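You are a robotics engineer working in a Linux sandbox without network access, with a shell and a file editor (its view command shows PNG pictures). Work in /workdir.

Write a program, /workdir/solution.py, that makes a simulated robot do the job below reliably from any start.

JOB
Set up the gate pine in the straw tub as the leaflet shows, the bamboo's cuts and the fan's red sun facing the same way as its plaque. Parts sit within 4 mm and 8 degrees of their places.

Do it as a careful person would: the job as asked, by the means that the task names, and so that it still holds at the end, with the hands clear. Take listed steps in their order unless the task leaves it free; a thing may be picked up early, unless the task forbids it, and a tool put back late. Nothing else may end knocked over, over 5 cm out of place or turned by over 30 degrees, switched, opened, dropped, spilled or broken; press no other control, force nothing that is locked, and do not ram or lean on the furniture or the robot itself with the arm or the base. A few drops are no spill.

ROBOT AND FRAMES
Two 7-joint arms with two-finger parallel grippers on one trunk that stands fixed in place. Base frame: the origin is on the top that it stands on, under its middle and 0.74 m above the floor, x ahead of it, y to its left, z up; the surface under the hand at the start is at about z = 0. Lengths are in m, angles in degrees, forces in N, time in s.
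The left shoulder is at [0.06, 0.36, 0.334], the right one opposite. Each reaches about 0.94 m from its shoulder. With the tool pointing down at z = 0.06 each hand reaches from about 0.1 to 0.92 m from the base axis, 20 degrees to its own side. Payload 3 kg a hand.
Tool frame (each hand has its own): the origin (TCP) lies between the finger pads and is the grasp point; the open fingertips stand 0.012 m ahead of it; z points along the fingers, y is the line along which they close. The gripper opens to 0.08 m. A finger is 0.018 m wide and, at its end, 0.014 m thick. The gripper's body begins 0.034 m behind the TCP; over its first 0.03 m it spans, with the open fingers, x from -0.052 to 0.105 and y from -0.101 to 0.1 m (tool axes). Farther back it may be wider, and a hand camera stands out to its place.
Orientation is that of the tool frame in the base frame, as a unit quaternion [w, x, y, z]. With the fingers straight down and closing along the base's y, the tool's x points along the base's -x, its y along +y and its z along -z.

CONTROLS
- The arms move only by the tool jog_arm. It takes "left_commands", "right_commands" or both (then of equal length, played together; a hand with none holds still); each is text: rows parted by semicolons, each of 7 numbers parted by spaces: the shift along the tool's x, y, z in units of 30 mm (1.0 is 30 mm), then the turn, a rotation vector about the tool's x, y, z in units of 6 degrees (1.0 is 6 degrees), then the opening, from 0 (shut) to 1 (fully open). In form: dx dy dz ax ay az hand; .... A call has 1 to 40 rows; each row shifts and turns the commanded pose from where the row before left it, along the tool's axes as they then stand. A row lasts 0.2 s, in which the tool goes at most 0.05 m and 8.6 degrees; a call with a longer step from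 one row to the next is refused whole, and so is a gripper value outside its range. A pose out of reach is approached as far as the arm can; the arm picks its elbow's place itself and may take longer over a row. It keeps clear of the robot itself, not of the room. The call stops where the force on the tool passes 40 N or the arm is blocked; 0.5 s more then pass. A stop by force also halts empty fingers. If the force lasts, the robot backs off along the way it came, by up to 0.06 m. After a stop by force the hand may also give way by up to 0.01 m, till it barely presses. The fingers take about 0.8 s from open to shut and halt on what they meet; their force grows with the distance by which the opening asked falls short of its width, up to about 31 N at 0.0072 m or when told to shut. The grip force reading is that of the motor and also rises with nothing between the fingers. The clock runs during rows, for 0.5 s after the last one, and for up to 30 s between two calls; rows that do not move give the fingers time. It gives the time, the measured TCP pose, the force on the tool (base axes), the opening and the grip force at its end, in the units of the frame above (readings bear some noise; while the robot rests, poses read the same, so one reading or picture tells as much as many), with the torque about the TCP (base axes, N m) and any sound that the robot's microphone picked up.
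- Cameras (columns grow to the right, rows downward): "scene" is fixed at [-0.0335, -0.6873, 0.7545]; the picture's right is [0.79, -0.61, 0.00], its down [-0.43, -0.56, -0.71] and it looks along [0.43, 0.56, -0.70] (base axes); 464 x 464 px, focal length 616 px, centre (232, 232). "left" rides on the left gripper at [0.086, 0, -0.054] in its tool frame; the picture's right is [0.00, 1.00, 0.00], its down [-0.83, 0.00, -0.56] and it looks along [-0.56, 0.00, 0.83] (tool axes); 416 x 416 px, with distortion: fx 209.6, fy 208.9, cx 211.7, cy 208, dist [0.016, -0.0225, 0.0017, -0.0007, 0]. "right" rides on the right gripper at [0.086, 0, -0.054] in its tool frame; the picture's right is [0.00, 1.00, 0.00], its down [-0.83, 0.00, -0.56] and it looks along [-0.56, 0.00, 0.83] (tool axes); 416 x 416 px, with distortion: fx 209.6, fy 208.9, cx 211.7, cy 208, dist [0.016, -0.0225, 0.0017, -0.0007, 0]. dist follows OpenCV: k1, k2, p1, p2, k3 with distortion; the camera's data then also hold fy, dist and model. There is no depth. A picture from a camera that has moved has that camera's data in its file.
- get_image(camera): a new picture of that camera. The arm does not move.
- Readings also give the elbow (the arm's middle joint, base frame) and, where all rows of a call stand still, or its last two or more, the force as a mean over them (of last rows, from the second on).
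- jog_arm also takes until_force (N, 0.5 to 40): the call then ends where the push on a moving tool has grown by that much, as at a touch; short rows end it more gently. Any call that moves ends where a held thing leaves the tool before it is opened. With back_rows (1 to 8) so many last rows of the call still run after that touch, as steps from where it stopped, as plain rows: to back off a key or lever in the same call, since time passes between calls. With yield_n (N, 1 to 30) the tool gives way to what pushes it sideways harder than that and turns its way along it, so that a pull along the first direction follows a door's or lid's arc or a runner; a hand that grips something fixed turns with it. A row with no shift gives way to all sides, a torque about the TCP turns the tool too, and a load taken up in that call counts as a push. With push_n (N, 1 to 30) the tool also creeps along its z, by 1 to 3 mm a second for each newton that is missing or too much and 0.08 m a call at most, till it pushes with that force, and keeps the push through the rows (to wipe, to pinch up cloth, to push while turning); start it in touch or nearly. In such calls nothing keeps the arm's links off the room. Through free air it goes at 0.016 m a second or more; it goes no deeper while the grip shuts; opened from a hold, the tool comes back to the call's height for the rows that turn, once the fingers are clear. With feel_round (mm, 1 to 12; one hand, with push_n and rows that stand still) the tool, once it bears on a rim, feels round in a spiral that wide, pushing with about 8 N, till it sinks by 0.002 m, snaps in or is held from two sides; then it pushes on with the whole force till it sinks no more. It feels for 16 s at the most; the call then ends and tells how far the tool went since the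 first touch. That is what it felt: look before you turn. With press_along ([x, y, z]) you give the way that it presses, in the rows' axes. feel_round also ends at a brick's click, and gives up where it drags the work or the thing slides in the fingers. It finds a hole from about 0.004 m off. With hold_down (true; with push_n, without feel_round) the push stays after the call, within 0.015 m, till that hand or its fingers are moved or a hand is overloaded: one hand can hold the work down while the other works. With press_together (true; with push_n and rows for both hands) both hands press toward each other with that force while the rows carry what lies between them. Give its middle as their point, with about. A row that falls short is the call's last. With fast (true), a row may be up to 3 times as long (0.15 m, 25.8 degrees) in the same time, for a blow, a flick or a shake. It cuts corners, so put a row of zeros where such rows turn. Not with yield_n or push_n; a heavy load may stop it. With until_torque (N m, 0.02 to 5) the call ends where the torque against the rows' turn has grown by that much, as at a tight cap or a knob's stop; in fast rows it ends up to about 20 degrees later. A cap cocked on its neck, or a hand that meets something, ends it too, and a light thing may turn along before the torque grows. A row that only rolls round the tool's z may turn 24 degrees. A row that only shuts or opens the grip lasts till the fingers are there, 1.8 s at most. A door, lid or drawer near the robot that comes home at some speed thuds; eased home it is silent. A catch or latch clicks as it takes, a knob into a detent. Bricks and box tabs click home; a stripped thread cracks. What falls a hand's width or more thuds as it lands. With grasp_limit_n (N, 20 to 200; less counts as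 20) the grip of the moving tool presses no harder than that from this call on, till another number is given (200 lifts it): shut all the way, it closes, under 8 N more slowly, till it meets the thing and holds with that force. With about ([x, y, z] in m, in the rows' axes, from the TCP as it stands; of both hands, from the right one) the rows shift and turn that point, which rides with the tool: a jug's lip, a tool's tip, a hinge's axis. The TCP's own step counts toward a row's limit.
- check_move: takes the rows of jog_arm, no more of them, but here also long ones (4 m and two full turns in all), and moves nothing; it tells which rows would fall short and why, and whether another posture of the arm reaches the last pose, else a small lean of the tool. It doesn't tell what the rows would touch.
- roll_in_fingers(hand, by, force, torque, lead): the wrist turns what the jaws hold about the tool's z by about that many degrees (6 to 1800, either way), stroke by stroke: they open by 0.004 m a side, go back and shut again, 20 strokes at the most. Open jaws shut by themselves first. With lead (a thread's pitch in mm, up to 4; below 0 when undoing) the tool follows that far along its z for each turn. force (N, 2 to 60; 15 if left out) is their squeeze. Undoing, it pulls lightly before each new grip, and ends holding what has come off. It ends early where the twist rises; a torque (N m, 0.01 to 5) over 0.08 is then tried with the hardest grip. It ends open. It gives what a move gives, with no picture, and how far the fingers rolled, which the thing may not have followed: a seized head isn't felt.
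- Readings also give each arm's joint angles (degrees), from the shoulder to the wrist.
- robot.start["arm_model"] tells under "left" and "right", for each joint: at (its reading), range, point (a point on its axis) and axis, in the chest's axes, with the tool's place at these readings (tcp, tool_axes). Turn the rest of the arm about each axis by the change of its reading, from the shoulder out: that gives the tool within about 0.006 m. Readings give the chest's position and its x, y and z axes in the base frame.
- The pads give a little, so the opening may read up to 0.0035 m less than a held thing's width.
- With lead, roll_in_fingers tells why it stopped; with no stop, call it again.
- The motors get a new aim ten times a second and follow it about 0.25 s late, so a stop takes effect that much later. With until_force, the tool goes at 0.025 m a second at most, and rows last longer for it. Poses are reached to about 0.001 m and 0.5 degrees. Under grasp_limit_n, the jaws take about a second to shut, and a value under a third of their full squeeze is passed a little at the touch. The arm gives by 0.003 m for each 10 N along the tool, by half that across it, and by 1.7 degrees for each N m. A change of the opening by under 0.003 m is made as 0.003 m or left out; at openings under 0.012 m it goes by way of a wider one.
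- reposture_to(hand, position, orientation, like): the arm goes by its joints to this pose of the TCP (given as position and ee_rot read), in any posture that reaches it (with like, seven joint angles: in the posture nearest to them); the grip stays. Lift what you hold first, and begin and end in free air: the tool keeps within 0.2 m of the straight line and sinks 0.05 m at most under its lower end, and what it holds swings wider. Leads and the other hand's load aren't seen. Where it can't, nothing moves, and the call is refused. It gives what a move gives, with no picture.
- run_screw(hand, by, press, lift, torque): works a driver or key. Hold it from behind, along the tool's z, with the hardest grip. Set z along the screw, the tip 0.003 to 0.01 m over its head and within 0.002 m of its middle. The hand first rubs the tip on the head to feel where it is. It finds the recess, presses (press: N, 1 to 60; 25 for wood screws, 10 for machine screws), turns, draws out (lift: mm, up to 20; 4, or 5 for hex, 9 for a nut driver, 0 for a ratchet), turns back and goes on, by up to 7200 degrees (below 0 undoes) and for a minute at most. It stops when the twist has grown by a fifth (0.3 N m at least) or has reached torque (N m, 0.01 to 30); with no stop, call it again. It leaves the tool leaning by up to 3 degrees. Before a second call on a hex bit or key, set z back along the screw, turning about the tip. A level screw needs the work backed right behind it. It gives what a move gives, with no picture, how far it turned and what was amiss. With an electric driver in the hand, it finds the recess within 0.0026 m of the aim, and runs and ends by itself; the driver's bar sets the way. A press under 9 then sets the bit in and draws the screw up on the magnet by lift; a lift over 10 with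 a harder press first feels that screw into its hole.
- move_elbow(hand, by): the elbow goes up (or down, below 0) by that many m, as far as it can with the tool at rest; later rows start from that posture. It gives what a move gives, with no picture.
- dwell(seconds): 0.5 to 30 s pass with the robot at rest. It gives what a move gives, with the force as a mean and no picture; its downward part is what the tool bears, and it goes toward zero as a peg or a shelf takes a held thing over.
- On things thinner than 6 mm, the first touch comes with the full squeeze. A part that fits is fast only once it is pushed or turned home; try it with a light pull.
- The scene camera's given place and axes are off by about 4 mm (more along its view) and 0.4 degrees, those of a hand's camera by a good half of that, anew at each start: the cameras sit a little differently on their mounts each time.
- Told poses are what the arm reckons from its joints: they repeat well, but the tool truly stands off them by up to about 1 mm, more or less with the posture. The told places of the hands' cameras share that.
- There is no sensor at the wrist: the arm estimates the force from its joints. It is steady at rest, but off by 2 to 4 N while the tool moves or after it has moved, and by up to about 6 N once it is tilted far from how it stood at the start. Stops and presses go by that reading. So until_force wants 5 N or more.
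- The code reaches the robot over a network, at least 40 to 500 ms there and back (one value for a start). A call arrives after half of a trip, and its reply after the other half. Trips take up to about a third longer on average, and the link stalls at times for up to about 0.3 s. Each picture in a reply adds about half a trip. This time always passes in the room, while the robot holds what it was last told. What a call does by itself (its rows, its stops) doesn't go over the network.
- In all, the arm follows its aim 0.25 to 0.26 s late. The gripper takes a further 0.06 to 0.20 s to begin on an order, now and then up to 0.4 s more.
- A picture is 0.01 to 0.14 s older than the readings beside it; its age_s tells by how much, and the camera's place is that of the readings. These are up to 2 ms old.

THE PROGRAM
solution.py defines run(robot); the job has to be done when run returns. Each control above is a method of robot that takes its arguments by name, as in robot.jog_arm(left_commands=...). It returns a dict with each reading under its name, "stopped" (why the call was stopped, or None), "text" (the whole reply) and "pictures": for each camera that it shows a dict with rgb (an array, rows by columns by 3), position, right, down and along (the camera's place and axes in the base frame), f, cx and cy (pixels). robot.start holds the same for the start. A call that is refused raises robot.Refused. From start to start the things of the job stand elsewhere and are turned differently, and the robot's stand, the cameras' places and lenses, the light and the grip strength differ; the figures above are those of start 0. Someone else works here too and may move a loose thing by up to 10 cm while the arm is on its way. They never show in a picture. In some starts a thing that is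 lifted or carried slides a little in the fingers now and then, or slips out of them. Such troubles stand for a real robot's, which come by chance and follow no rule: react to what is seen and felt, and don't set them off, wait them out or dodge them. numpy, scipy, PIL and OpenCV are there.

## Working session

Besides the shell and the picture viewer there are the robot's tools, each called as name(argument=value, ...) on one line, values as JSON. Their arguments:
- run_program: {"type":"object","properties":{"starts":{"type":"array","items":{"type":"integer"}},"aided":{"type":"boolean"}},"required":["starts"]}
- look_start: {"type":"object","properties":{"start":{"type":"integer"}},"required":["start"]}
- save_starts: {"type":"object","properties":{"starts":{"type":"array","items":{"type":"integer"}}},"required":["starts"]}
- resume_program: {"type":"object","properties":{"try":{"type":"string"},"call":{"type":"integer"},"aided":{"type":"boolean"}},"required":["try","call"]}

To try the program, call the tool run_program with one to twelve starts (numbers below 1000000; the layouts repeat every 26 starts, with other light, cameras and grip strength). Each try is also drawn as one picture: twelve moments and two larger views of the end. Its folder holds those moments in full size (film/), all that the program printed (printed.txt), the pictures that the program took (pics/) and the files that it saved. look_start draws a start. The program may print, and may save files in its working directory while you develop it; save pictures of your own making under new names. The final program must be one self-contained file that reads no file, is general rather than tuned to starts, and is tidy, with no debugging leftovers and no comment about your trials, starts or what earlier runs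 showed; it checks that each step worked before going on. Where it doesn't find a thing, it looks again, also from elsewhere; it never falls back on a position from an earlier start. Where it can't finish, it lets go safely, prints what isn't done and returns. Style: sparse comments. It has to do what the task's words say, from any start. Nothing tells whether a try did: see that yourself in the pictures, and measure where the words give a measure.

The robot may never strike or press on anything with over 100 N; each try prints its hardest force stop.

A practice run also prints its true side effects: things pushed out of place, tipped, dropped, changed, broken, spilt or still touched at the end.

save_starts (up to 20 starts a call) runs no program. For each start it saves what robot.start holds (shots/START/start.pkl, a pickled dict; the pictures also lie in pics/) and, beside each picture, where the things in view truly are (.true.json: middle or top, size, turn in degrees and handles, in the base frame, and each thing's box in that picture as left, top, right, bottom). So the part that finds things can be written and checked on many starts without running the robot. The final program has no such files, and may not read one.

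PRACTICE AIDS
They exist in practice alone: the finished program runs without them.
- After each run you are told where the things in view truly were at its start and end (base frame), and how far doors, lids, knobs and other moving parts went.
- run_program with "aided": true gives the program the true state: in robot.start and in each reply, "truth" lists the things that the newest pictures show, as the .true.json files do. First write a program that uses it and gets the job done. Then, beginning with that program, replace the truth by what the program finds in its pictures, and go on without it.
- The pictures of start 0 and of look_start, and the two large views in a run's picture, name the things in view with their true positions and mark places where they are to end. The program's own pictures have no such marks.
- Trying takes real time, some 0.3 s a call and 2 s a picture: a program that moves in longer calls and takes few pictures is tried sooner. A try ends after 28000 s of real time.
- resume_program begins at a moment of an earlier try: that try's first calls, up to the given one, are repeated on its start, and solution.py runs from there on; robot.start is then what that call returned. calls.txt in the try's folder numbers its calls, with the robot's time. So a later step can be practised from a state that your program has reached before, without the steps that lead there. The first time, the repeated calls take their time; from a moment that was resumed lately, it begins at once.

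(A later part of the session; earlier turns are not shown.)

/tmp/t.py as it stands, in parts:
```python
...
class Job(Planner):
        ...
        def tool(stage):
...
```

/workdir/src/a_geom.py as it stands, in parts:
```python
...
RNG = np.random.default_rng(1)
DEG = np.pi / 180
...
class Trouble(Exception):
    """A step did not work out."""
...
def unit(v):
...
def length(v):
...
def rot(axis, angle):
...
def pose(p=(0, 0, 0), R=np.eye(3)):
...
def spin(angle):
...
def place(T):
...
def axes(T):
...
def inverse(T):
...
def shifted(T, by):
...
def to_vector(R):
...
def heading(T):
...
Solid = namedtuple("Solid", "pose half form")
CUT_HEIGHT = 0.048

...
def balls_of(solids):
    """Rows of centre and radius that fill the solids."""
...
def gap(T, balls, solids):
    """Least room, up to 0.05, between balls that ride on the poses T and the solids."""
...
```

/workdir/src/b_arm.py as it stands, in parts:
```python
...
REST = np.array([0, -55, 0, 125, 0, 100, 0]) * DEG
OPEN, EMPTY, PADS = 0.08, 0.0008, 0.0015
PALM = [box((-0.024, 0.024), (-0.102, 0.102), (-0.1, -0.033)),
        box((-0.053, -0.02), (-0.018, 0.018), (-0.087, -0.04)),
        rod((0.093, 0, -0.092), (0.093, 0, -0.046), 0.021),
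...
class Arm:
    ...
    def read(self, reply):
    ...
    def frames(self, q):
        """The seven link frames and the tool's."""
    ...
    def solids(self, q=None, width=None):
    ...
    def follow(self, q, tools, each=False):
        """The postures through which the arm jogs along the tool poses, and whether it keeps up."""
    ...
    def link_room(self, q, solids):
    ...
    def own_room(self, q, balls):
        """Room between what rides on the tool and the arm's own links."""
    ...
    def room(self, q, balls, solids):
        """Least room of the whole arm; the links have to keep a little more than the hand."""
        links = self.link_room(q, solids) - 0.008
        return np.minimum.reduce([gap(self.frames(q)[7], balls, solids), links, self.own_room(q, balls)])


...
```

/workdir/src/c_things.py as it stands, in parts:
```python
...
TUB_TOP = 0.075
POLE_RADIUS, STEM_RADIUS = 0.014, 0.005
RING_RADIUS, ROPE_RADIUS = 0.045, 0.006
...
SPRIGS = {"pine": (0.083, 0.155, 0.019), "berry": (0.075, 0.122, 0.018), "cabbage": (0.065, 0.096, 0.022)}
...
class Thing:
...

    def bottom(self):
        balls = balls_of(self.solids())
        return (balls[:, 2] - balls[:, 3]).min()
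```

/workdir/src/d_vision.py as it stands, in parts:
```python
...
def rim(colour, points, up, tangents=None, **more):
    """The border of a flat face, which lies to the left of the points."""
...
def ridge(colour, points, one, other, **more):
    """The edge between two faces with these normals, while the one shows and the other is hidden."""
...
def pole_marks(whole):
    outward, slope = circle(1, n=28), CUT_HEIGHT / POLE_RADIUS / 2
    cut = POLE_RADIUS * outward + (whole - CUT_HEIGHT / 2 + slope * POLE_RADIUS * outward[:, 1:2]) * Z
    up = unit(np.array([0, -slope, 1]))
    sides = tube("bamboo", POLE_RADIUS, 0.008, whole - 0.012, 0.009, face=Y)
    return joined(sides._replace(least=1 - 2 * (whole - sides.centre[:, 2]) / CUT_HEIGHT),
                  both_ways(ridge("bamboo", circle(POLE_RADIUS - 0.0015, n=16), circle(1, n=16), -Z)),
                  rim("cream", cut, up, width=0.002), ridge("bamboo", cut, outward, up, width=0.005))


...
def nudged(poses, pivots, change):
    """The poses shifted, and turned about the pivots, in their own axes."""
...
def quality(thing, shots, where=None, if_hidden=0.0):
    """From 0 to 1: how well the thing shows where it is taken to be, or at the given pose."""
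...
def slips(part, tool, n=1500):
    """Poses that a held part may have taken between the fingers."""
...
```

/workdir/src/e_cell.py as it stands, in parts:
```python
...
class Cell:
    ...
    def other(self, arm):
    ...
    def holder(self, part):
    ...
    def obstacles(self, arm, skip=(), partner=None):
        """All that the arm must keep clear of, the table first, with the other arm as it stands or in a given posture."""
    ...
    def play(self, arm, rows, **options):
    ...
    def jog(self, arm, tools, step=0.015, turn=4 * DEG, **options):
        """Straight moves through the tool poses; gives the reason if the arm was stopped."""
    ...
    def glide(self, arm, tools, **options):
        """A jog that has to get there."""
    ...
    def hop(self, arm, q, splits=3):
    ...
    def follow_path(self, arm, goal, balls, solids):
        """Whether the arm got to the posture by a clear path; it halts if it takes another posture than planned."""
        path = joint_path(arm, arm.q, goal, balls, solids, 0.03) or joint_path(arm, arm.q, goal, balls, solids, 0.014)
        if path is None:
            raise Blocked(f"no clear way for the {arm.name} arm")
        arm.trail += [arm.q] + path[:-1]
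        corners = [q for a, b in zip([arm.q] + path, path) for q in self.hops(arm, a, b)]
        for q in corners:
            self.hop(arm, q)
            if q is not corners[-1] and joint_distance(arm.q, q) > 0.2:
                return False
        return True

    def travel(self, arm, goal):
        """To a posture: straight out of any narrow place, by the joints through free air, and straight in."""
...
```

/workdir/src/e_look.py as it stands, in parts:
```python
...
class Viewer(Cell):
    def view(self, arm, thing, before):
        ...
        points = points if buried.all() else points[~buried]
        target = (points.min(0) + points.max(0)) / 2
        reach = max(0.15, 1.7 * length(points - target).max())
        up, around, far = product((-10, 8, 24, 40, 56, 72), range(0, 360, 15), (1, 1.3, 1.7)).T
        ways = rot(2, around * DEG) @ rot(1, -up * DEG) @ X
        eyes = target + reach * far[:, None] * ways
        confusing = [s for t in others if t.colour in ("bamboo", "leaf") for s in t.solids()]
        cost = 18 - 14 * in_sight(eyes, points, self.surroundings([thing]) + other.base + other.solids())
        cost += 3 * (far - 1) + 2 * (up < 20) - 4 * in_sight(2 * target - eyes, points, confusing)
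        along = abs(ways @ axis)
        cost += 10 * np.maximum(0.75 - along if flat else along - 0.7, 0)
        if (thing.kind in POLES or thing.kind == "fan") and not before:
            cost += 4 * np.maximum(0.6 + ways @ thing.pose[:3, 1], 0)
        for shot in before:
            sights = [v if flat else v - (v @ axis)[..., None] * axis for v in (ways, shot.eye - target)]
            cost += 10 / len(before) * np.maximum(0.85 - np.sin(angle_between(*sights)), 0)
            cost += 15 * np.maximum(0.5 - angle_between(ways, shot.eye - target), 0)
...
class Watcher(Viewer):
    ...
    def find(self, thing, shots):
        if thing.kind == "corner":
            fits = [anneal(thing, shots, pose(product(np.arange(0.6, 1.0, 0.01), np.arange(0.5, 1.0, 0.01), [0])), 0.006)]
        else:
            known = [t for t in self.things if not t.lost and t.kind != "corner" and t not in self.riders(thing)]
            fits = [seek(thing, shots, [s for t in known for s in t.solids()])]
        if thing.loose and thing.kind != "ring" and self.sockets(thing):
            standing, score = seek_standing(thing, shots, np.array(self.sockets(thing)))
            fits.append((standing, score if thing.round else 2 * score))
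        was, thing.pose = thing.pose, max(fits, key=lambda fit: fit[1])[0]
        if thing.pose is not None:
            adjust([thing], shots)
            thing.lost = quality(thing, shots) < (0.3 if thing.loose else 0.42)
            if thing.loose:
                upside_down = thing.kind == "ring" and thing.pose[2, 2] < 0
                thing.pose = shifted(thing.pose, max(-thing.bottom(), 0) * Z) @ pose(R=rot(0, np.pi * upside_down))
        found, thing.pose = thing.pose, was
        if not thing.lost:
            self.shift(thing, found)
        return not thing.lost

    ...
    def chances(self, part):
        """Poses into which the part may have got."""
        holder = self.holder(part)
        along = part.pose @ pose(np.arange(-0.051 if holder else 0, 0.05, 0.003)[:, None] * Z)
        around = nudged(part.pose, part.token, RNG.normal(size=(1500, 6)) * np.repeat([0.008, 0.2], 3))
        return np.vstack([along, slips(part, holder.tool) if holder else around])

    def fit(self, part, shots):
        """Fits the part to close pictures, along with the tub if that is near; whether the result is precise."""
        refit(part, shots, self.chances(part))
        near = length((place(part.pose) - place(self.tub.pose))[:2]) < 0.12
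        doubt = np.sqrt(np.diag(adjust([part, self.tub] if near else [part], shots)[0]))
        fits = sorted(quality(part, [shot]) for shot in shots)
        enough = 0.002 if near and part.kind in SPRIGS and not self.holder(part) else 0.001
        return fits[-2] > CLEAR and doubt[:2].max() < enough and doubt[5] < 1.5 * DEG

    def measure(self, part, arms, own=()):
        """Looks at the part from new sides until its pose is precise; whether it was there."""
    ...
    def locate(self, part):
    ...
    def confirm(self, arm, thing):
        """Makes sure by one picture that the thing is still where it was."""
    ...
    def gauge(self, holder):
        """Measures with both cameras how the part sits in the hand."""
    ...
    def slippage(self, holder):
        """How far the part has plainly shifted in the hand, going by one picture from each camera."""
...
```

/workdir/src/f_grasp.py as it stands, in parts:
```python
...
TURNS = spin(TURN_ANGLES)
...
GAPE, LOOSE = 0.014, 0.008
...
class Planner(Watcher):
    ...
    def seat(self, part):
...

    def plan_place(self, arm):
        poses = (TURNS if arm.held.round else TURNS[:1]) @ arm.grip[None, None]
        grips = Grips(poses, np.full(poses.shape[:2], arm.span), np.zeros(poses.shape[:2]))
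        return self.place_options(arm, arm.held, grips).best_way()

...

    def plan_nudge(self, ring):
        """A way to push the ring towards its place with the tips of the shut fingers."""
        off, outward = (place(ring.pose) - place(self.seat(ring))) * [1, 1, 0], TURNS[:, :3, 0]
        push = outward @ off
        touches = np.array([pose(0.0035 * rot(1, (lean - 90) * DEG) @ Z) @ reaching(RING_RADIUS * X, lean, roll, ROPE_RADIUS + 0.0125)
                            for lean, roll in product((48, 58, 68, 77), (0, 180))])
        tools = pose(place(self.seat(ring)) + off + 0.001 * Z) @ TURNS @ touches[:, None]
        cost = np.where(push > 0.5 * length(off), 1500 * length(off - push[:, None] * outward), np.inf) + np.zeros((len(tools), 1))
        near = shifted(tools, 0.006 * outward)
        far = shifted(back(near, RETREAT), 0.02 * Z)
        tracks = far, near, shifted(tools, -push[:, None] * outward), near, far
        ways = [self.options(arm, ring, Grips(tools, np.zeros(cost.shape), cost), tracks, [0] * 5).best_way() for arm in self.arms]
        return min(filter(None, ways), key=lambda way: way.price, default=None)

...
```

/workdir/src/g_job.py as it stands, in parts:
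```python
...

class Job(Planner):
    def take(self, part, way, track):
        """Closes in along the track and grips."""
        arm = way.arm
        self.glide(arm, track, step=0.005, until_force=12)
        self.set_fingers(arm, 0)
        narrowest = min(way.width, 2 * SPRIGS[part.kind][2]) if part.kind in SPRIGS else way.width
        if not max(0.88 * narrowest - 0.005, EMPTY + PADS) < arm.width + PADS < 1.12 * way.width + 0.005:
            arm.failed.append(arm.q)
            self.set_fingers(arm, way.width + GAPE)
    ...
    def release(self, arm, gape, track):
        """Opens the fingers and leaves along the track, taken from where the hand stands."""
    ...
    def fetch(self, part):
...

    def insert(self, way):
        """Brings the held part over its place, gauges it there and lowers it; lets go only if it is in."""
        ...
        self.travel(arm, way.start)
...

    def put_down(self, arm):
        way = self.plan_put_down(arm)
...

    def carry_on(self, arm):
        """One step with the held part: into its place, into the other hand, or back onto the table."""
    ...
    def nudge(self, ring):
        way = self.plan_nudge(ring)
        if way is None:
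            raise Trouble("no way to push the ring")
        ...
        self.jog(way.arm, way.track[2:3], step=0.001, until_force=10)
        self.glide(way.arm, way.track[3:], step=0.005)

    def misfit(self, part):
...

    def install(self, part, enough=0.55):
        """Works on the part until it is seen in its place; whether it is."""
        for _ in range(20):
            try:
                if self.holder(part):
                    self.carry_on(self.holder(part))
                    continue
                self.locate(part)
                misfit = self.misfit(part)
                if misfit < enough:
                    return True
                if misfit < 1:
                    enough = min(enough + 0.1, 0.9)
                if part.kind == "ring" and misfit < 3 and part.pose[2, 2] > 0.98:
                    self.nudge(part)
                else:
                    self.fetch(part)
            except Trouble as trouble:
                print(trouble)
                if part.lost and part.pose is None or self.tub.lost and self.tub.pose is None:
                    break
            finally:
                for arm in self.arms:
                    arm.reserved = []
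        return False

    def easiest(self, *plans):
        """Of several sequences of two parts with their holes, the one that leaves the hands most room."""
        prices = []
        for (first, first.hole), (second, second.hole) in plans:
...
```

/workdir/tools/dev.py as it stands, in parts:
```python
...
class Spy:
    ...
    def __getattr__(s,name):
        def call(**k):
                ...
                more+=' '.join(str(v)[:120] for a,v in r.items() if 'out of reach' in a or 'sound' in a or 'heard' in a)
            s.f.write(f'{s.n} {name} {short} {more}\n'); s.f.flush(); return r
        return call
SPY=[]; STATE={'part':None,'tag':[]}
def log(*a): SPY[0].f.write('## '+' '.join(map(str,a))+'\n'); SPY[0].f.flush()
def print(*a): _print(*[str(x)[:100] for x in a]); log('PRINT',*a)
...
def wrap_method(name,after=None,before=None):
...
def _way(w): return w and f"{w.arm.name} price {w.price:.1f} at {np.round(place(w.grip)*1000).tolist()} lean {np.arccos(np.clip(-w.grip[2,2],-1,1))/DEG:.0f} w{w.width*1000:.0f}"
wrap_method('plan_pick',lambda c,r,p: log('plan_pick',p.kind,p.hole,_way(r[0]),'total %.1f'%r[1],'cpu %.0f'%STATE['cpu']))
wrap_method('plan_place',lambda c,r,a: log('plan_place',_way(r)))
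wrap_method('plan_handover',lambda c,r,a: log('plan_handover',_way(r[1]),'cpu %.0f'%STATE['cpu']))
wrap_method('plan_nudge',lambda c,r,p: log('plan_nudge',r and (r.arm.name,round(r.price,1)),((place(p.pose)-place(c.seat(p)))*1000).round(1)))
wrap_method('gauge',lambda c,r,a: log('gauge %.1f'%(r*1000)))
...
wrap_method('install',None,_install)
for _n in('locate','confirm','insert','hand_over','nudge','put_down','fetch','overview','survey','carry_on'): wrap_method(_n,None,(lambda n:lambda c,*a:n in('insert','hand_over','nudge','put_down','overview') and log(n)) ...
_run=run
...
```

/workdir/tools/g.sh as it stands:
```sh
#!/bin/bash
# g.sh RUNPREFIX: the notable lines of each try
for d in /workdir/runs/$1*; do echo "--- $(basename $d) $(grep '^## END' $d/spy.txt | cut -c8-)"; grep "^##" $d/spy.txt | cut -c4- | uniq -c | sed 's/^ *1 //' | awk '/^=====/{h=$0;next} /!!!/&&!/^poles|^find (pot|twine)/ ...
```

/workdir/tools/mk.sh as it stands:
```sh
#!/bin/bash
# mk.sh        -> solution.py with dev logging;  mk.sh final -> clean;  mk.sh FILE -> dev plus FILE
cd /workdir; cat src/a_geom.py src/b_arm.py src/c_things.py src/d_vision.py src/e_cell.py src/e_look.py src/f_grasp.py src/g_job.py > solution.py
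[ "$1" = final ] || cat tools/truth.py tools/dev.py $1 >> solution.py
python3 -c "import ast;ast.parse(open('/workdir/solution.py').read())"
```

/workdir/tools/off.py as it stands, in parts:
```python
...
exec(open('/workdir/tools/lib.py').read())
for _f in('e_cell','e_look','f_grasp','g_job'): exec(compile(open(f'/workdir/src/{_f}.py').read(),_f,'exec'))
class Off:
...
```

```bash
cd /workdir; cat > tools/ed.py <<'E'
def ed(f,*pairs):
    p='/workdir/src/'+f+'.py'; s=open(p).read()
    for a,b in zip(pairs[::2],pairs[1::2]):
        assert s.count(a)==1,(f,s.count(a),a)
        s=s.replace(a,b)
    open(p,'w').write(s)
def between_ed(f,a,b,new):
    p='/workdir/src/'+f+'.py'; s=open(p).read(); i=s.index(a); k=s.index(b,i+1)
    open(p,'w').write(s[:i]+new+s[k:])
E
python3 - <<'E'
exec(open('/workdir/tools/ed.py').read())
ed('a_geom','CUT_HEIGHT = 0.048','CUT_HEIGHT = 0.0505')
ed('c_things','POLE_RADIUS, STEM_RADIUS = 0.014, 0.005','POLE_RADIUS, BORE_RADIUS, STEM_RADIUS = 0.014, 0.0103, 0.005',
"""    def bottom(self):
        balls = balls_of(self.solids())
        return (balls[:, 2] - balls[:, 3]).min()
""","""    def bottom(self):
        balls = balls_of(self.solids())
        return (balls[:, 2] - balls[:, 3]).min()

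    def unsink(self):
        self.pose = shifted(self.pose, max(-self.bottom(), 0) * Z)
""")
ed('d_vision',"""    cut = POLE_RADIUS * outward + (whole - CUT_HEIGHT / 2 + slope * POLE_RADIUS * outward[:, 1:2]) * Z
""","""    cut, bore = (r * (outward + slope * outward[:, 1:2] * Z) + (whole - CUT_HEIGHT / 2) * Z for r in (POLE_RADIUS, BORE_RADIUS))
""","""                  rim("cream", cut, up, width=0.002), ridge("bamboo", cut, outward, up, width=0.005))""",
"""                  rim("cream", cut, up, width=0.002), rim("cream", bore[::-1], up, width=0.002),
                  ridge("bamboo", cut, outward, up, width=0.005))""")
ed('b_arm',"""        links = self.link_room(q, solids) - 0.008
        return np.minimum.reduce([gap(self.frames(q)[7], balls, solids), links, self.own_room(q, balls)])
""","""        tool, links = self.frames(q)[7], self.link_room(q, solids) - 0.008
        return np.minimum.reduce([gap(tool, balls, solids), tool[..., 0, 3] - REAR, links, self.own_room(q, balls)])
""","OPEN, EMPTY, PADS = 0.08, 0.0008, 0.0015\n","OPEN, EMPTY, PADS = 0.08, 0.0008, 0.0015\nREAR = -0.14\n")
ed('e_cell',"""        arm.trail += [arm.q] + path[:-1]
""","","""        for q in corners:
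            self.hop(arm, q)
""","""        for q in corners:
            arm.trail.append(arm.q)
            self.hop(arm, q)
""")
ed('e_look',"""        cost += 3 * (far - 1) + 2 * (up < 20) - 4""","""        cost += 3 * (far - 1) + 2 * (up < 20) + 40 * np.maximum(0.1 - eyes[:, 0], 0)
        cost -= 4""",
"""                upside_down = thing.kind == "ring" and thing.pose[2, 2] < 0
                thing.pose = shifted(thing.pose, max(-thing.bottom(), 0) * Z) @ pose(R=rot(0, np.pi * upside_down))
""","""                thing.unsink()
            if thing.kind == "ring" and thing.pose[2, 2] < 0:
                thing.pose = thing.pose @ pose(R=rot(0, np.pi))
""",
"""        return np.vstack([along, slips(part, holder.tool) if holder else around])
""","""        swung = nudged(part.pose, part.token, RNG.normal(size=(1500 * (part.kind in SPRIGS), 6)) * np.repeat([0.001, 1.2], 3))
        return np.vstack([along, swung, slips(part, holder.tool) if holder else around])
""",
"""        fits = sorted(quality(part, [shot]) for shot in shots)
        enough =""","""        fits = sorted(quality(part, [shot]) for shot in shots)
        part.unsink()
        if near and part.kind == "ring" and len(shots) < 3:
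            return False
        enough =""")
ed('f_grasp',"""    def plan_place(self, arm):
        poses = (TURNS if arm.held.round else TURNS[:1]) @ arm.grip[None, None]
""","""    def plan_place(self, arm, turns=TURNS):
        poses = (turns if arm.held.round else TURNS[:1]) @ arm.grip[None, None]
""",
"""    def plan_nudge(self, ring):
        \"\"\"A way to push the ring towards its place with the tips of the shut fingers.\"\"\"
""","""    def plan_nudge(self, ring, short):
        \"\"\"A way to push the ring towards its place with the tips of the shut fingers, stopping short by so much.\"\"\"
""","""        near = shifted(tools, 0.006 * outward)
""","""        near = shifted(tools, (short + 0.005) * outward)
""","shifted(tools, -push[:, None] * outward), near, far","shifted(tools, (short - push)[:, None] * outward), near, far")
between_ed('g_job','    def insert(self','    def put_down(self','''    def lower(self, arm, hover, goal):
        """Takes the held part down, feeling for the hole if it meets the rim; whether it got there."""
        self.jog(arm, [hover, shifted(goal, -0.002 * Z)], step=0.005, until_force=8)
        if arm.held.depth and arm.tool[2, 3] > goal[2, 3] + 0.012:
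            self.play(arm, np.zeros((2, 6)), push_n=6, feel_round=4, press_along=(-arm.tool[2, :3]).tolist())
            self.jog(arm, [shifted(arm.tool, (goal - arm.tool)[2, 3] * Z)], step=0.005, until_force=8)
        return arm.tool[2, 3] < goal[2, 3] + 0.012 and self.slippage(arm) < 0.015

    def insert(self, way):
        """Brings the held part over its place, gauges it there and lowers it; lets go only if it is in."""
        arm, part = way.arm, way.arm.held
        self.travel(arm, way.start)
        arm.reserved = [s for q in arm.follow(arm.q, way.track[1:])[0][::2] for s in arm.solids(q)]
        self.gauge(arm)
        way = self.plan_place(arm, spin(heading(inverse(self.tub.pose) @ part.pose))[None])
        if way is None or not self.within_a_jog(arm, way.track):
            return
        self.glide(arm, way.track[1:2], step=0.005, until_force=10)
        self.confirm(self.other(arm), self.tub)
        if not self.lower(arm, way.track[1], way.track[4]):
            self.glide(arm, way.track[1::-1], step=0.008)
            raise Trouble(f"the {part.kind} did not go in")
        part.pose = self.seat(part)
        self.release(arm, LOOSE, way.track[4:])

    def within_a_jog(self, arm, track):
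        """Whether the track starts near the hand, and the arm can follow it from its posture and clear of all else."""
        off = inverse(arm.tool) @ track[0]
        if length(place(off)) > 0.012 or length(to_vector(axes(off))) > 7 * DEG:
            return False
        path, keeps_up = arm.follow(arm.q, track)
        return keeps_up and arm.link_room(path, self.obstacles(arm)).min() > 0.005

''')
ed('g_job',"""        way = self.plan_nudge(ring)
""","""        \"\"\"Pushes the ring towards its place, allowing for how far the last push went.\"\"\"
        self.short = np.clip(self.short + 0.7 * (place(ring.pose) - place(self.seat(ring))) @ self.pushed, -0.001, 0.005)
        self.pushed = 0 * Z
        way = self.plan_nudge(ring, self.short)
""","""        self.glide(way.arm, way.track[3:], step=0.005)
""","""        self.pushed = unit(place(way.track[2]) - place(way.track[1]))
        self.glide(way.arm, way.track[3:], step=0.005)
""","""class Job(Planner):
""","""class Job(Planner):
    short, pushed = 0.0023, 0 * Z

""")
between_ed('g_job','    def install(self','    def easiest(self','''    def install(self, part, enough=0.55):
        """Works on the part until it is seen in its place; whether it is."""
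        troubles, misfit = [], np.inf
        for _ in range(24):
            try:
                if self.holder(part):
                    self.carry_on(self.holder(part))
                    continue
                self.locate(part)
                misfit = self.misfit(part)
                if misfit < enough:
                    break
                enough = min(enough + 0.04 * (misfit < 1), 0.85)
                if part.kind == "ring" and misfit < 3 and part.pose[2, 2] > 0.98:
                    self.nudge(part)
                else:
                    self.fetch(part)
                misfit = np.inf
            except Trouble as trouble:
                print(trouble)
                troubles.append(str(trouble))
                if troubles.count(str(trouble)) > 6 or part.pose is None or self.tub.pose is None:
                    break
            finally:
                for arm in self.arms:
                    arm.reserved = []
        return misfit < 1 and not part.lost and not self.holder(part)

''')
s=open('/workdir/tools/dev.py').read()
s=s.replace("lambda c,r,a: log('plan_place',_way(r))","lambda c,r,a,*t: log('plan_place',_way(r),'again' if t else '')").replace("lambda c,r,p: log('plan_nudge',r and","lambda c,r,p,sh: log('plan_nudge','short %.1f'%(sh*1000),r and")
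s=s.replace("for _n in('locate'","wrap_method('within_a_jog',lambda c,r,a,t: r or log('NOJOG'))\nfor _n in('locate'")
s=s.replace("s.f.write(f'{s.n} {name} {short} {more}\\n')","s.f.write(f'{s.n} {name} {short} {more}\\n'+('## FEEL '+str(r['stopped'])[28:90]+'\\n' if 'feel_round' in k else ''))")
open('/workdir/tools/dev.py','w').write(s)
E
sed -i 's/PRINT|LOST|MOVED|put_down/PRINT|LOST|MOVED|put_down|FEEL|NOJOG/; s/!\/^poles|^find (pot|twine)\//!\/^poles|^find (pot|twine|ring|.* pole)\//' tools/g.sh; sed -n '/def view/,/along = abs/p' src/e_look.py | tail -6; tools/mk.sh
```

```text
        eyes = target + reach * far[:, None] * ways
        confusing = [s for t in others if t.colour in ("bamboo", "leaf") for s in t.solids()]
        cost = 18 - 14 * in_sight(eyes, points, self.surroundings([thing]) + other.base + other.solids())
        cost += 3 * (far - 1) + 2 * (up < 20) + 40 * np.maximum(0.1 - eyes[:, 0], 0)
        cost -= 4 * in_sight(2 * target - eyes, points, confusing)
        along = abs(ways @ axis)
```

run_program(starts=[132,134,112,113,114,115,116,117], aided=true)

```text
start 132: the program ran to its end; ended at 1074 s after 607 calls; force stops 0; side effects: none; picture: runs/023_start132/film.png
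truly, at the start (base frame, m): straw tub middle [0.25, 0.015, 0.038], turned -171.0 degrees; tall bamboo pole middle [0.443, 0.173, 0.125], turned -69.0 degrees; medium bamboo pole middle [0.43, 0.119, 0.108], turned -144.0 degrees; short bamboo pole middle [0.457, 0.226, 0.09], turned -84.0 degrees; straw rope ring middle [0.117, 0.204, 0.007], turned 85.0 degrees; pine sprig middle [0.042, -0.206, 0.019], turned 130.0 degrees; pine sprig middle [0.359, -0.439, 0.019], turned 92.0 degrees; berry sprig middle [0.509, -0.033, 0.018], turned 57.0 degrees; ornamental cabbage middle [0.077, -0.105, 0.014], turned 35.0 degrees; gold fan middle [0.36, -0.32, 0.069], turned -115.0 degrees; leaflet middle [0.687, 0.016, 0.133], turned -90.0 degrees; pole stand middle [0.443, 0.173, 0.02], turned -104.0 degrees; twine ball middle [0.66, -0.51, 0.035], turned -90.0 degrees; sprig stand middle [0.32, -0.25, 0.021], turned -90.0 degrees
truly, at the end (base frame, m): straw tub middle [0.25, 0.015, 0.038], turned -171.0 degrees; tall bamboo pole middle [0.255, -0.01, 0.147], turned -172.0 degrees; medium bamboo pole middle [0.266, 0.025, 0.13], turned -171.0 degrees; short bamboo pole middle [0.232, 0.02, 0.112], turned -168.0 degrees; straw rope ring middle [0.254, 0.011, 0.082], turned 93.0 degrees; pine sprig middle [0.042, -0.206, 0.019], turned 130.0 degrees; pine sprig middle [0.359, -0.439, 0.019], turned 92.0 degrees; berry sprig middle [0.509, -0.033, 0.018], turned 57.0 degrees; ornamental cabbage middle [0.077, -0.105, 0.014], turned 35.0 degrees; gold fan middle [0.36, -0.32, 0.069], turned -115.0 degrees
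Not done: left pine, right pine, fan, cabbage, berry, ring

start 134: the program ran to its end; ended at 962 s after 489 calls; force stops 0; side effects: none; picture: runs/023_start134/film.png
truly, at the start (base frame, m): straw tub middle [0.356, 0.016, 0.038], turned -102.0 degrees; tall bamboo pole middle [0.394, 0.246, 0.125], turned -67.0 degrees; medium bamboo pole middle [0.383, 0.192, 0.108], turned -142.0 degrees; short bamboo pole middle [0.405, 0.3, 0.09], turned -82.0 degrees; straw rope ring middle [0.13, 0.106, 0.007], turned -10.0 degrees; pine sprig middle [0.153, -0.051, 0.019], turned 17.0 degrees; pine sprig middle [0.461, -0.142, 0.019], turned 122.0 degrees; berry sprig middle [0.195, -0.393, 0.04], turned -53.0 degrees; ornamental cabbage middle [0.486, -0.268, 0.014], turned -117.0 degrees; gold fan middle [0.307, -0.338, 0.069], turned -113.0 degrees; pole stand middle [0.394, 0.246, 0.02], turned -102.0 degrees; leaflet middle [0.666, -0.004, 0.133], turned -86.0 degrees; clay flower pot middle [0.66, 0.53, 0.07], turned -90.0 degrees; sprig stand middle [0.265, -0.27, 0.021], turned -88.0 degrees
truly, at the end (base frame, m): straw tub middle [0.356, 0.016, 0.038], turned -102.0 degrees; tall bamboo pole middle [0.381, 0.01, 0.147], turned -103.0 degrees; medium bamboo pole middle [0.383, 0.192, 0.108], turned -142.0 degrees; short bamboo pole middle [0.345, 0.002, 0.112], turned -101.0 degrees; straw rope ring middle [0.13, 0.106, 0.007], turned -10.0 degrees; pine sprig middle [0.153, -0.051, 0.019], turned 17.0 degrees; pine sprig middle [0.461, -0.142, 0.019], turned 122.0 degrees; berry sprig middle [0.195, -0.393, 0.04], turned -53.0 degrees; ornamental cabbage middle [0.486, -0.268, 0.014], turned -117.0 degrees; gold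 fan middle [0.307, -0.338, 0.069], turned -113.0 degrees
Not done: medium pole, short pole, left pine, right pine, fan, cabbage, berry, ring

start 112: the program ran to its end; ended at 1027 s after 559 calls; force stops 0; side effects: none; picture: runs/023_start112/film.png
truly, at the start (base frame, m): straw tub middle [0.38, 0.006, 0.038], turned 108.0 degrees; tall bamboo pole middle [0.387, 0.262, 0.125], turned -54.0 degrees; medium bamboo pole middle [0.388, 0.207, 0.108], turned -129.0 degrees; short bamboo pole middle [0.386, 0.317, 0.09], turned -69.0 degrees; straw rope ring middle [0.19, 0.27, 0.007], turned 26.0 degrees; pine sprig middle [0.403, -0.141, 0.019], turned -134.0 degrees; pine sprig middle [0.47, -0.398, 0.019], turned 60.0 degrees; berry sprig middle [0.472, -0.283, 0.018], turned -103.0 degrees; ornamental cabbage middle [0.146, -0.068, 0.014], turned -164.0 degrees; gold fan middle [0.36, -0.32, 0.069], turned -115.0 degrees; sprig stand middle [0.32, -0.25, 0.021], turned -90.0 degrees; clay flower pot middle [0.66, 0.53, 0.07], turned -90.0 degrees; leaflet middle [0.663, 0.009, 0.133], turned -93.0 degrees; pole stand middle [0.387, 0.262, 0.02], turned -89.0 degrees
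truly, at the end (base frame, m): straw tub middle [0.38, 0.006, 0.038], turned 108.0 degrees; tall bamboo pole middle [0.357, -0.002, 0.147], turned 107.0 degrees; medium bamboo pole middle [0.393, -0.007, 0.13], turned 108.0 degrees; short bamboo pole middle [0.383, 0.025, 0.112], turned 109.0 degrees; straw rope ring middle [0.371, 0.004, 0.082], turned -150.0 degrees; pine sprig middle [0.403, -0.141, 0.019], turned -134.0 degrees; pine sprig middle [0.47, -0.398, 0.019], turned 60.0 degrees; berry sprig middle [0.472, -0.283, 0.018], turned -103.0 degrees; ornamental cabbage middle [0.146, -0.068, 0.014], turned -164.0 degrees; gold fan middle [0.36, -0.32, 0.069], turned -115.0 degrees
the right arm did not get through: out of reach
the right arm did not get through: out of reach
Not done: left pine, right pine, fan, cabbage, berry, ring

start 113: the program ran to its end; ended at 1131 s after 640 calls; force stops 1, the hardest at 40 N; side effects: none; picture: runs/023_start113/film.png
truly, at the start (base frame, m): straw tub middle [0.337, 0.18, 0.038], turned -92.0 degrees; tall bamboo pole middle [0.455, 0.456, 0.125], turned -60.0 degrees; medium bamboo pole middle [0.45, 0.402, 0.108], turned -135.0 degrees; short bamboo pole middle [0.46, 0.511, 0.09], turned -75.0 degrees; straw rope ring middle [0.323, 0.378, 0.007], turned -89.0 degrees; pine sprig middle [0.177, 0.296, 0.019], turned 178.0 degrees; pine sprig middle [0.179, -0.011, 0.019], turned -154.0 degrees; berry sprig middle [0.483, 0.21, 0.018], turned 11.0 degrees; ornamental cabbage middle [0.087, 0.146, 0.014], turned 79.0 degrees; gold fan middle [0.46, -0.116, 0.069], turned -88.0 degrees; twine ball middle [0.66, -0.31, 0.035], turned -90.0 degrees; pole stand middle [0.455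, 0.456, 0.02], turned -95.0 degrees; leaflet middle [0.656, 0.285, 0.133], turned -83.0 degrees; clay flower pot middle [0.66, 0.73, 0.07], turned -90.0 degrees
truly, at the end (base frame, m): straw tub middle [0.337, 0.18, 0.038], turned -92.0 degrees; tall bamboo pole middle [0.361, 0.178, 0.147], turned -91.0 degrees; medium bamboo pole middle [0.329, 0.197, 0.13], turned -91.0 degrees; short bamboo pole middle [0.328, 0.162, 0.112], turned -94.0 degrees; straw rope ring middle [0.341, 0.175, 0.082], turned -12.0 degrees; pine sprig middle [0.177, 0.296, 0.019], turned 178.0 degrees; pine sprig middle [0.179, -0.011, 0.019], turned -154.0 degrees; berry sprig middle [0.483, 0.21, 0.018], turned 11.0 degrees; ornamental cabbage middle [0.087, 0.146, 0.014], turned 79.0 degrees; gold fan middle [0.46, -0.116, 0.069], turned -88.0 degrees
Not done: left pine, right pine, fan, cabbage, berry, ring

start 114: the program ran to its end; ended at 658 s after 325 calls; force stops 0; side effects: none; picture: runs/023_start114/film.png
truly, at the start (base frame, m): straw tub middle [0.415, 0.067, 0.038], turned -1.0 degrees; tall bamboo pole middle [0.423, 0.329, 0.125], turned -31.0 degrees; medium bamboo pole middle [0.445, 0.278, 0.108], turned -106.0 degrees; short bamboo pole middle [0.401, 0.379, 0.09], turned -46.0 degrees; straw rope ring middle [0.211, 0.271, 0.007], turned -132.0 degrees; pine sprig middle [0.208, -0.227, 0.018], turned 154.0 degrees; pine sprig middle [0.351, -0.318, 0.019], turned 120.0 degrees; berry sprig middle [0.165, 0.106, 0.018], turned 127.0 degrees; ornamental cabbage middle [0.222, -0.114, 0.015], turned -149.0 degrees; gold fan middle [0.36, -0.22, 0.069], turned -115.0 degrees; pole stand middle [0.423, 0.329, 0.02], turned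 -66.0 degrees; leaflet middle [0.663, 0.121, 0.133], turned -86.0 degrees; twine ball middle [0.66, -0.41, 0.035], turned -90.0 degrees; sprig stand middle [0.32, -0.15, 0.021], turned -90.0 degrees
truly, at the end (base frame, m): straw tub middle [0.415, 0.067, 0.038], turned -1.0 degrees; tall bamboo pole middle [0.242, 0.465, 0.014], turned 147.0 degrees; medium bamboo pole middle [0.445, 0.278, 0.108], turned -106.0 degrees; short bamboo pole middle [0.401, 0.379, 0.09], turned -46.0 degrees; straw rope ring middle [0.211, 0.271, 0.007], turned -132.0 degrees; pine sprig middle [0.208, -0.227, 0.018], turned 154.0 degrees; pine sprig middle [0.351, -0.318, 0.019], turned 120.0 degrees; berry sprig middle [0.165, 0.106, 0.018], turned 127.0 degrees; ornamental cabbage middle [0.222, -0.114, 0.015], turned -149.0 degrees; gold fan middle [0.36, -0.22, 0.069], turned -115.0 degrees
the tall pole slipped out of the left hand
Not done: tall pole, medium pole, short pole, left pine, right pine, fan, cabbage, berry, ring

start 115: the program ran to its end; ended at 724 s after 464 calls; force stops 0; side effects: none; picture: runs/023_start115/film.png
truly, at the start (base frame, m): straw tub middle [0.359, 0.016, 0.038], turned -87.0 degrees; tall bamboo pole middle [0.424, 0.234, 0.125], turned -76.0 degrees; medium bamboo pole middle [0.404, 0.182, 0.108], turned -151.0 degrees; short bamboo pole middle [0.444, 0.285, 0.09], turned -91.0 degrees; straw rope ring middle [0.168, 0.177, 0.007], turned 125.0 degrees; pine sprig middle [0.459, -0.136, 0.019], turned 115.0 degrees; pine sprig middle [0.161, -0.192, 0.019], turned 167.0 degrees; berry sprig middle [0.132, 0.006, 0.018], turned 143.0 degrees; ornamental cabbage middle [0.414, -0.221, 0.037], turned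 -94.0 degrees; gold fan middle [0.399, -0.346, 0.069], turned -104.0 degrees; leaflet middle [0.654, 0.013, 0.133], turned -92.0 degrees; sprig stand middle [0.347, -0.285, 0.021], turned -79.0 degrees; pole stand middle [0.424, 0.234, 0.02], turned -111.0 degrees; twine ball middle [0.66, -0.51, 0.035], turned -90.0 degrees; clay flower pot middle [0.66, 0.53, 0.07], turned -90.0 degrees
truly, at the end (base frame, m): straw tub middle [0.359, 0.016, 0.038], turned -87.0 degrees; tall bamboo pole middle [0.384, 0.018, 0.147], turned -87.0 degrees; medium bamboo pole middle [0.404, 0.182, 0.108], turned -151.0 degrees; short bamboo pole middle [0.485, -0.417, 0.014], turned 157.0 degrees; straw rope ring middle [0.168, 0.177, 0.007], turned 125.0 degrees; pine sprig middle [0.459, -0.136, 0.019], turned 115.0 degrees; pine sprig middle [0.161, -0.192, 0.019], turned 167.0 degrees; berry sprig middle [0.132, 0.006, 0.018], turned 143.0 degrees; ornamental cabbage middle [0.414, -0.221, 0.037], turned -94.0 degrees; gold fan middle [0.399, -0.346, 0.069], turned -104.0 degrees
Not done: medium pole, short pole, left pine, right pine, fan, cabbage, berry, ring

start 116: the program ran to its end; ended at 952 s after 507 calls; force stops 0; side effects: none; picture: runs/023_start116/film.png
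truly, at the start (base frame, m): straw tub middle [0.347, -0.01, 0.038], turned -90.0 degrees; tall bamboo pole middle [0.34, 0.252, 0.125], turned -52.0 degrees; medium bamboo pole middle [0.343, 0.197, 0.108], turned -127.0 degrees; short bamboo pole middle [0.338, 0.307, 0.09], turned -67.0 degrees; straw rope ring middle [0.146, 0.151, 0.007], turned 103.0 degrees; pine sprig middle [0.481, -0.011, 0.019], turned 159.0 degrees; pine sprig middle [0.186, -0.258, 0.019], turned -156.0 degrees; berry sprig middle [0.165, -0.061, 0.018], turned -170.0 degrees; ornamental cabbage middle [0.376, -0.423, 0.014], turned -102.0 degrees; gold fan middle [0.427, -0.291, 0.069], turned -112.0 degrees; leaflet middle [0.645, -0.018, 0.133], turned -91.0 degrees; sprig stand middle [0.383, -0.223, 0.021], turned -87.0 degrees; pole stand middle [0.34, 0.252, 0.02], turned -87.0 degrees; twine ball middle [0.66, -0.51, 0.035], turned -90.0 degrees
truly, at the end (base frame, m): straw tub middle [0.347, -0.01, 0.038], turned -90.0 degrees; tall bamboo pole middle [0.372, -0.009, 0.147], turned -91.0 degrees; medium bamboo pole middle [0.343, 0.197, 0.108], turned -127.0 degrees; short bamboo pole middle [0.531, -0.366, 0.014], turned 122.0 degrees; straw rope ring middle [0.146, 0.151, 0.007], turned 103.0 degrees; pine sprig middle [0.481, -0.011, 0.019], turned 159.0 degrees; pine sprig middle [0.186, -0.258, 0.019], turned -156.0 degrees; berry sprig middle [0.165, -0.061, 0.018], turned -170.0 degrees; ornamental cabbage middle [0.376, -0.423, 0.014], turned -102.0 degrees; gold fan middle [0.427, -0.291, 0.069], turned -112.0 degrees
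Not done: medium pole, short pole, left pine, right pine, fan, cabbage, berry, ring

start 117: the program ran to its end; ended at 738 s after 416 calls; force stops 0; side effects: none; picture: runs/023_start117/film.png
truly, at the start (base frame, m): straw tub middle [0.38, 0.01, 0.038], turned -95.0 degrees; tall bamboo pole middle [0.411, 0.25, 0.125], turned -30.0 degrees; medium bamboo pole middle [0.435, 0.2, 0.108], turned -105.0 degrees; short bamboo pole middle [0.388, 0.299, 0.09], turned -45.0 degrees; straw rope ring middle [0.132, 0.154, 0.007], turned -30.0 degrees; pine sprig middle [0.142, -0.185, 0.019], turned -162.0 degrees; pine sprig middle [0.502, -0.295, 0.019], turned 4.0 degrees; berry sprig middle [0.154, 0.061, 0.018], turned -93.0 degrees; ornamental cabbage middle [0.401, -0.181, 0.037], turned 124.0 degrees; gold fan middle [0.36, -0.32, 0.069], turned -115.0 degrees; leaflet middle [0.65, 0.06, 0.133], turned -86.0 degrees; pole stand middle [0.411, 0.25, 0.02], turned -65.0 degrees; twine ball middle [0.66, -0.51, 0.035], turned -90.0 degrees; sprig stand middle [0.32, -0.25, 0.021], turned -90.0 degrees
truly, at the end (base frame, m): straw tub middle [0.38, 0.01, 0.038], turned -95.0 degrees; tall bamboo pole middle [0.405, 0.008, 0.147], turned -95.0 degrees; medium bamboo pole middle [0.435, 0.2, 0.108], turned -105.0 degrees; short bamboo pole middle [0.336, -0.491, 0.014], turned -132.0 degrees; straw rope ring middle [0.132, 0.154, 0.007], turned -30.0 degrees; pine sprig middle [0.142, -0.185, 0.019], turned -162.0 degrees; pine sprig middle [0.502, -0.295, 0.019], turned 4.0 degrees; berry sprig middle [0.154, 0.061, 0.018], turned -93.0 degrees; ornamental cabbage middle [0.401, -0.181, 0.037], turned 124.0 degrees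; gold fan middle [0.36, -0.32, 0.069], turned -115.0 degrees
Not done: medium pole, short pole, left pine, right pine, fan, cabbage, berry, ring
```

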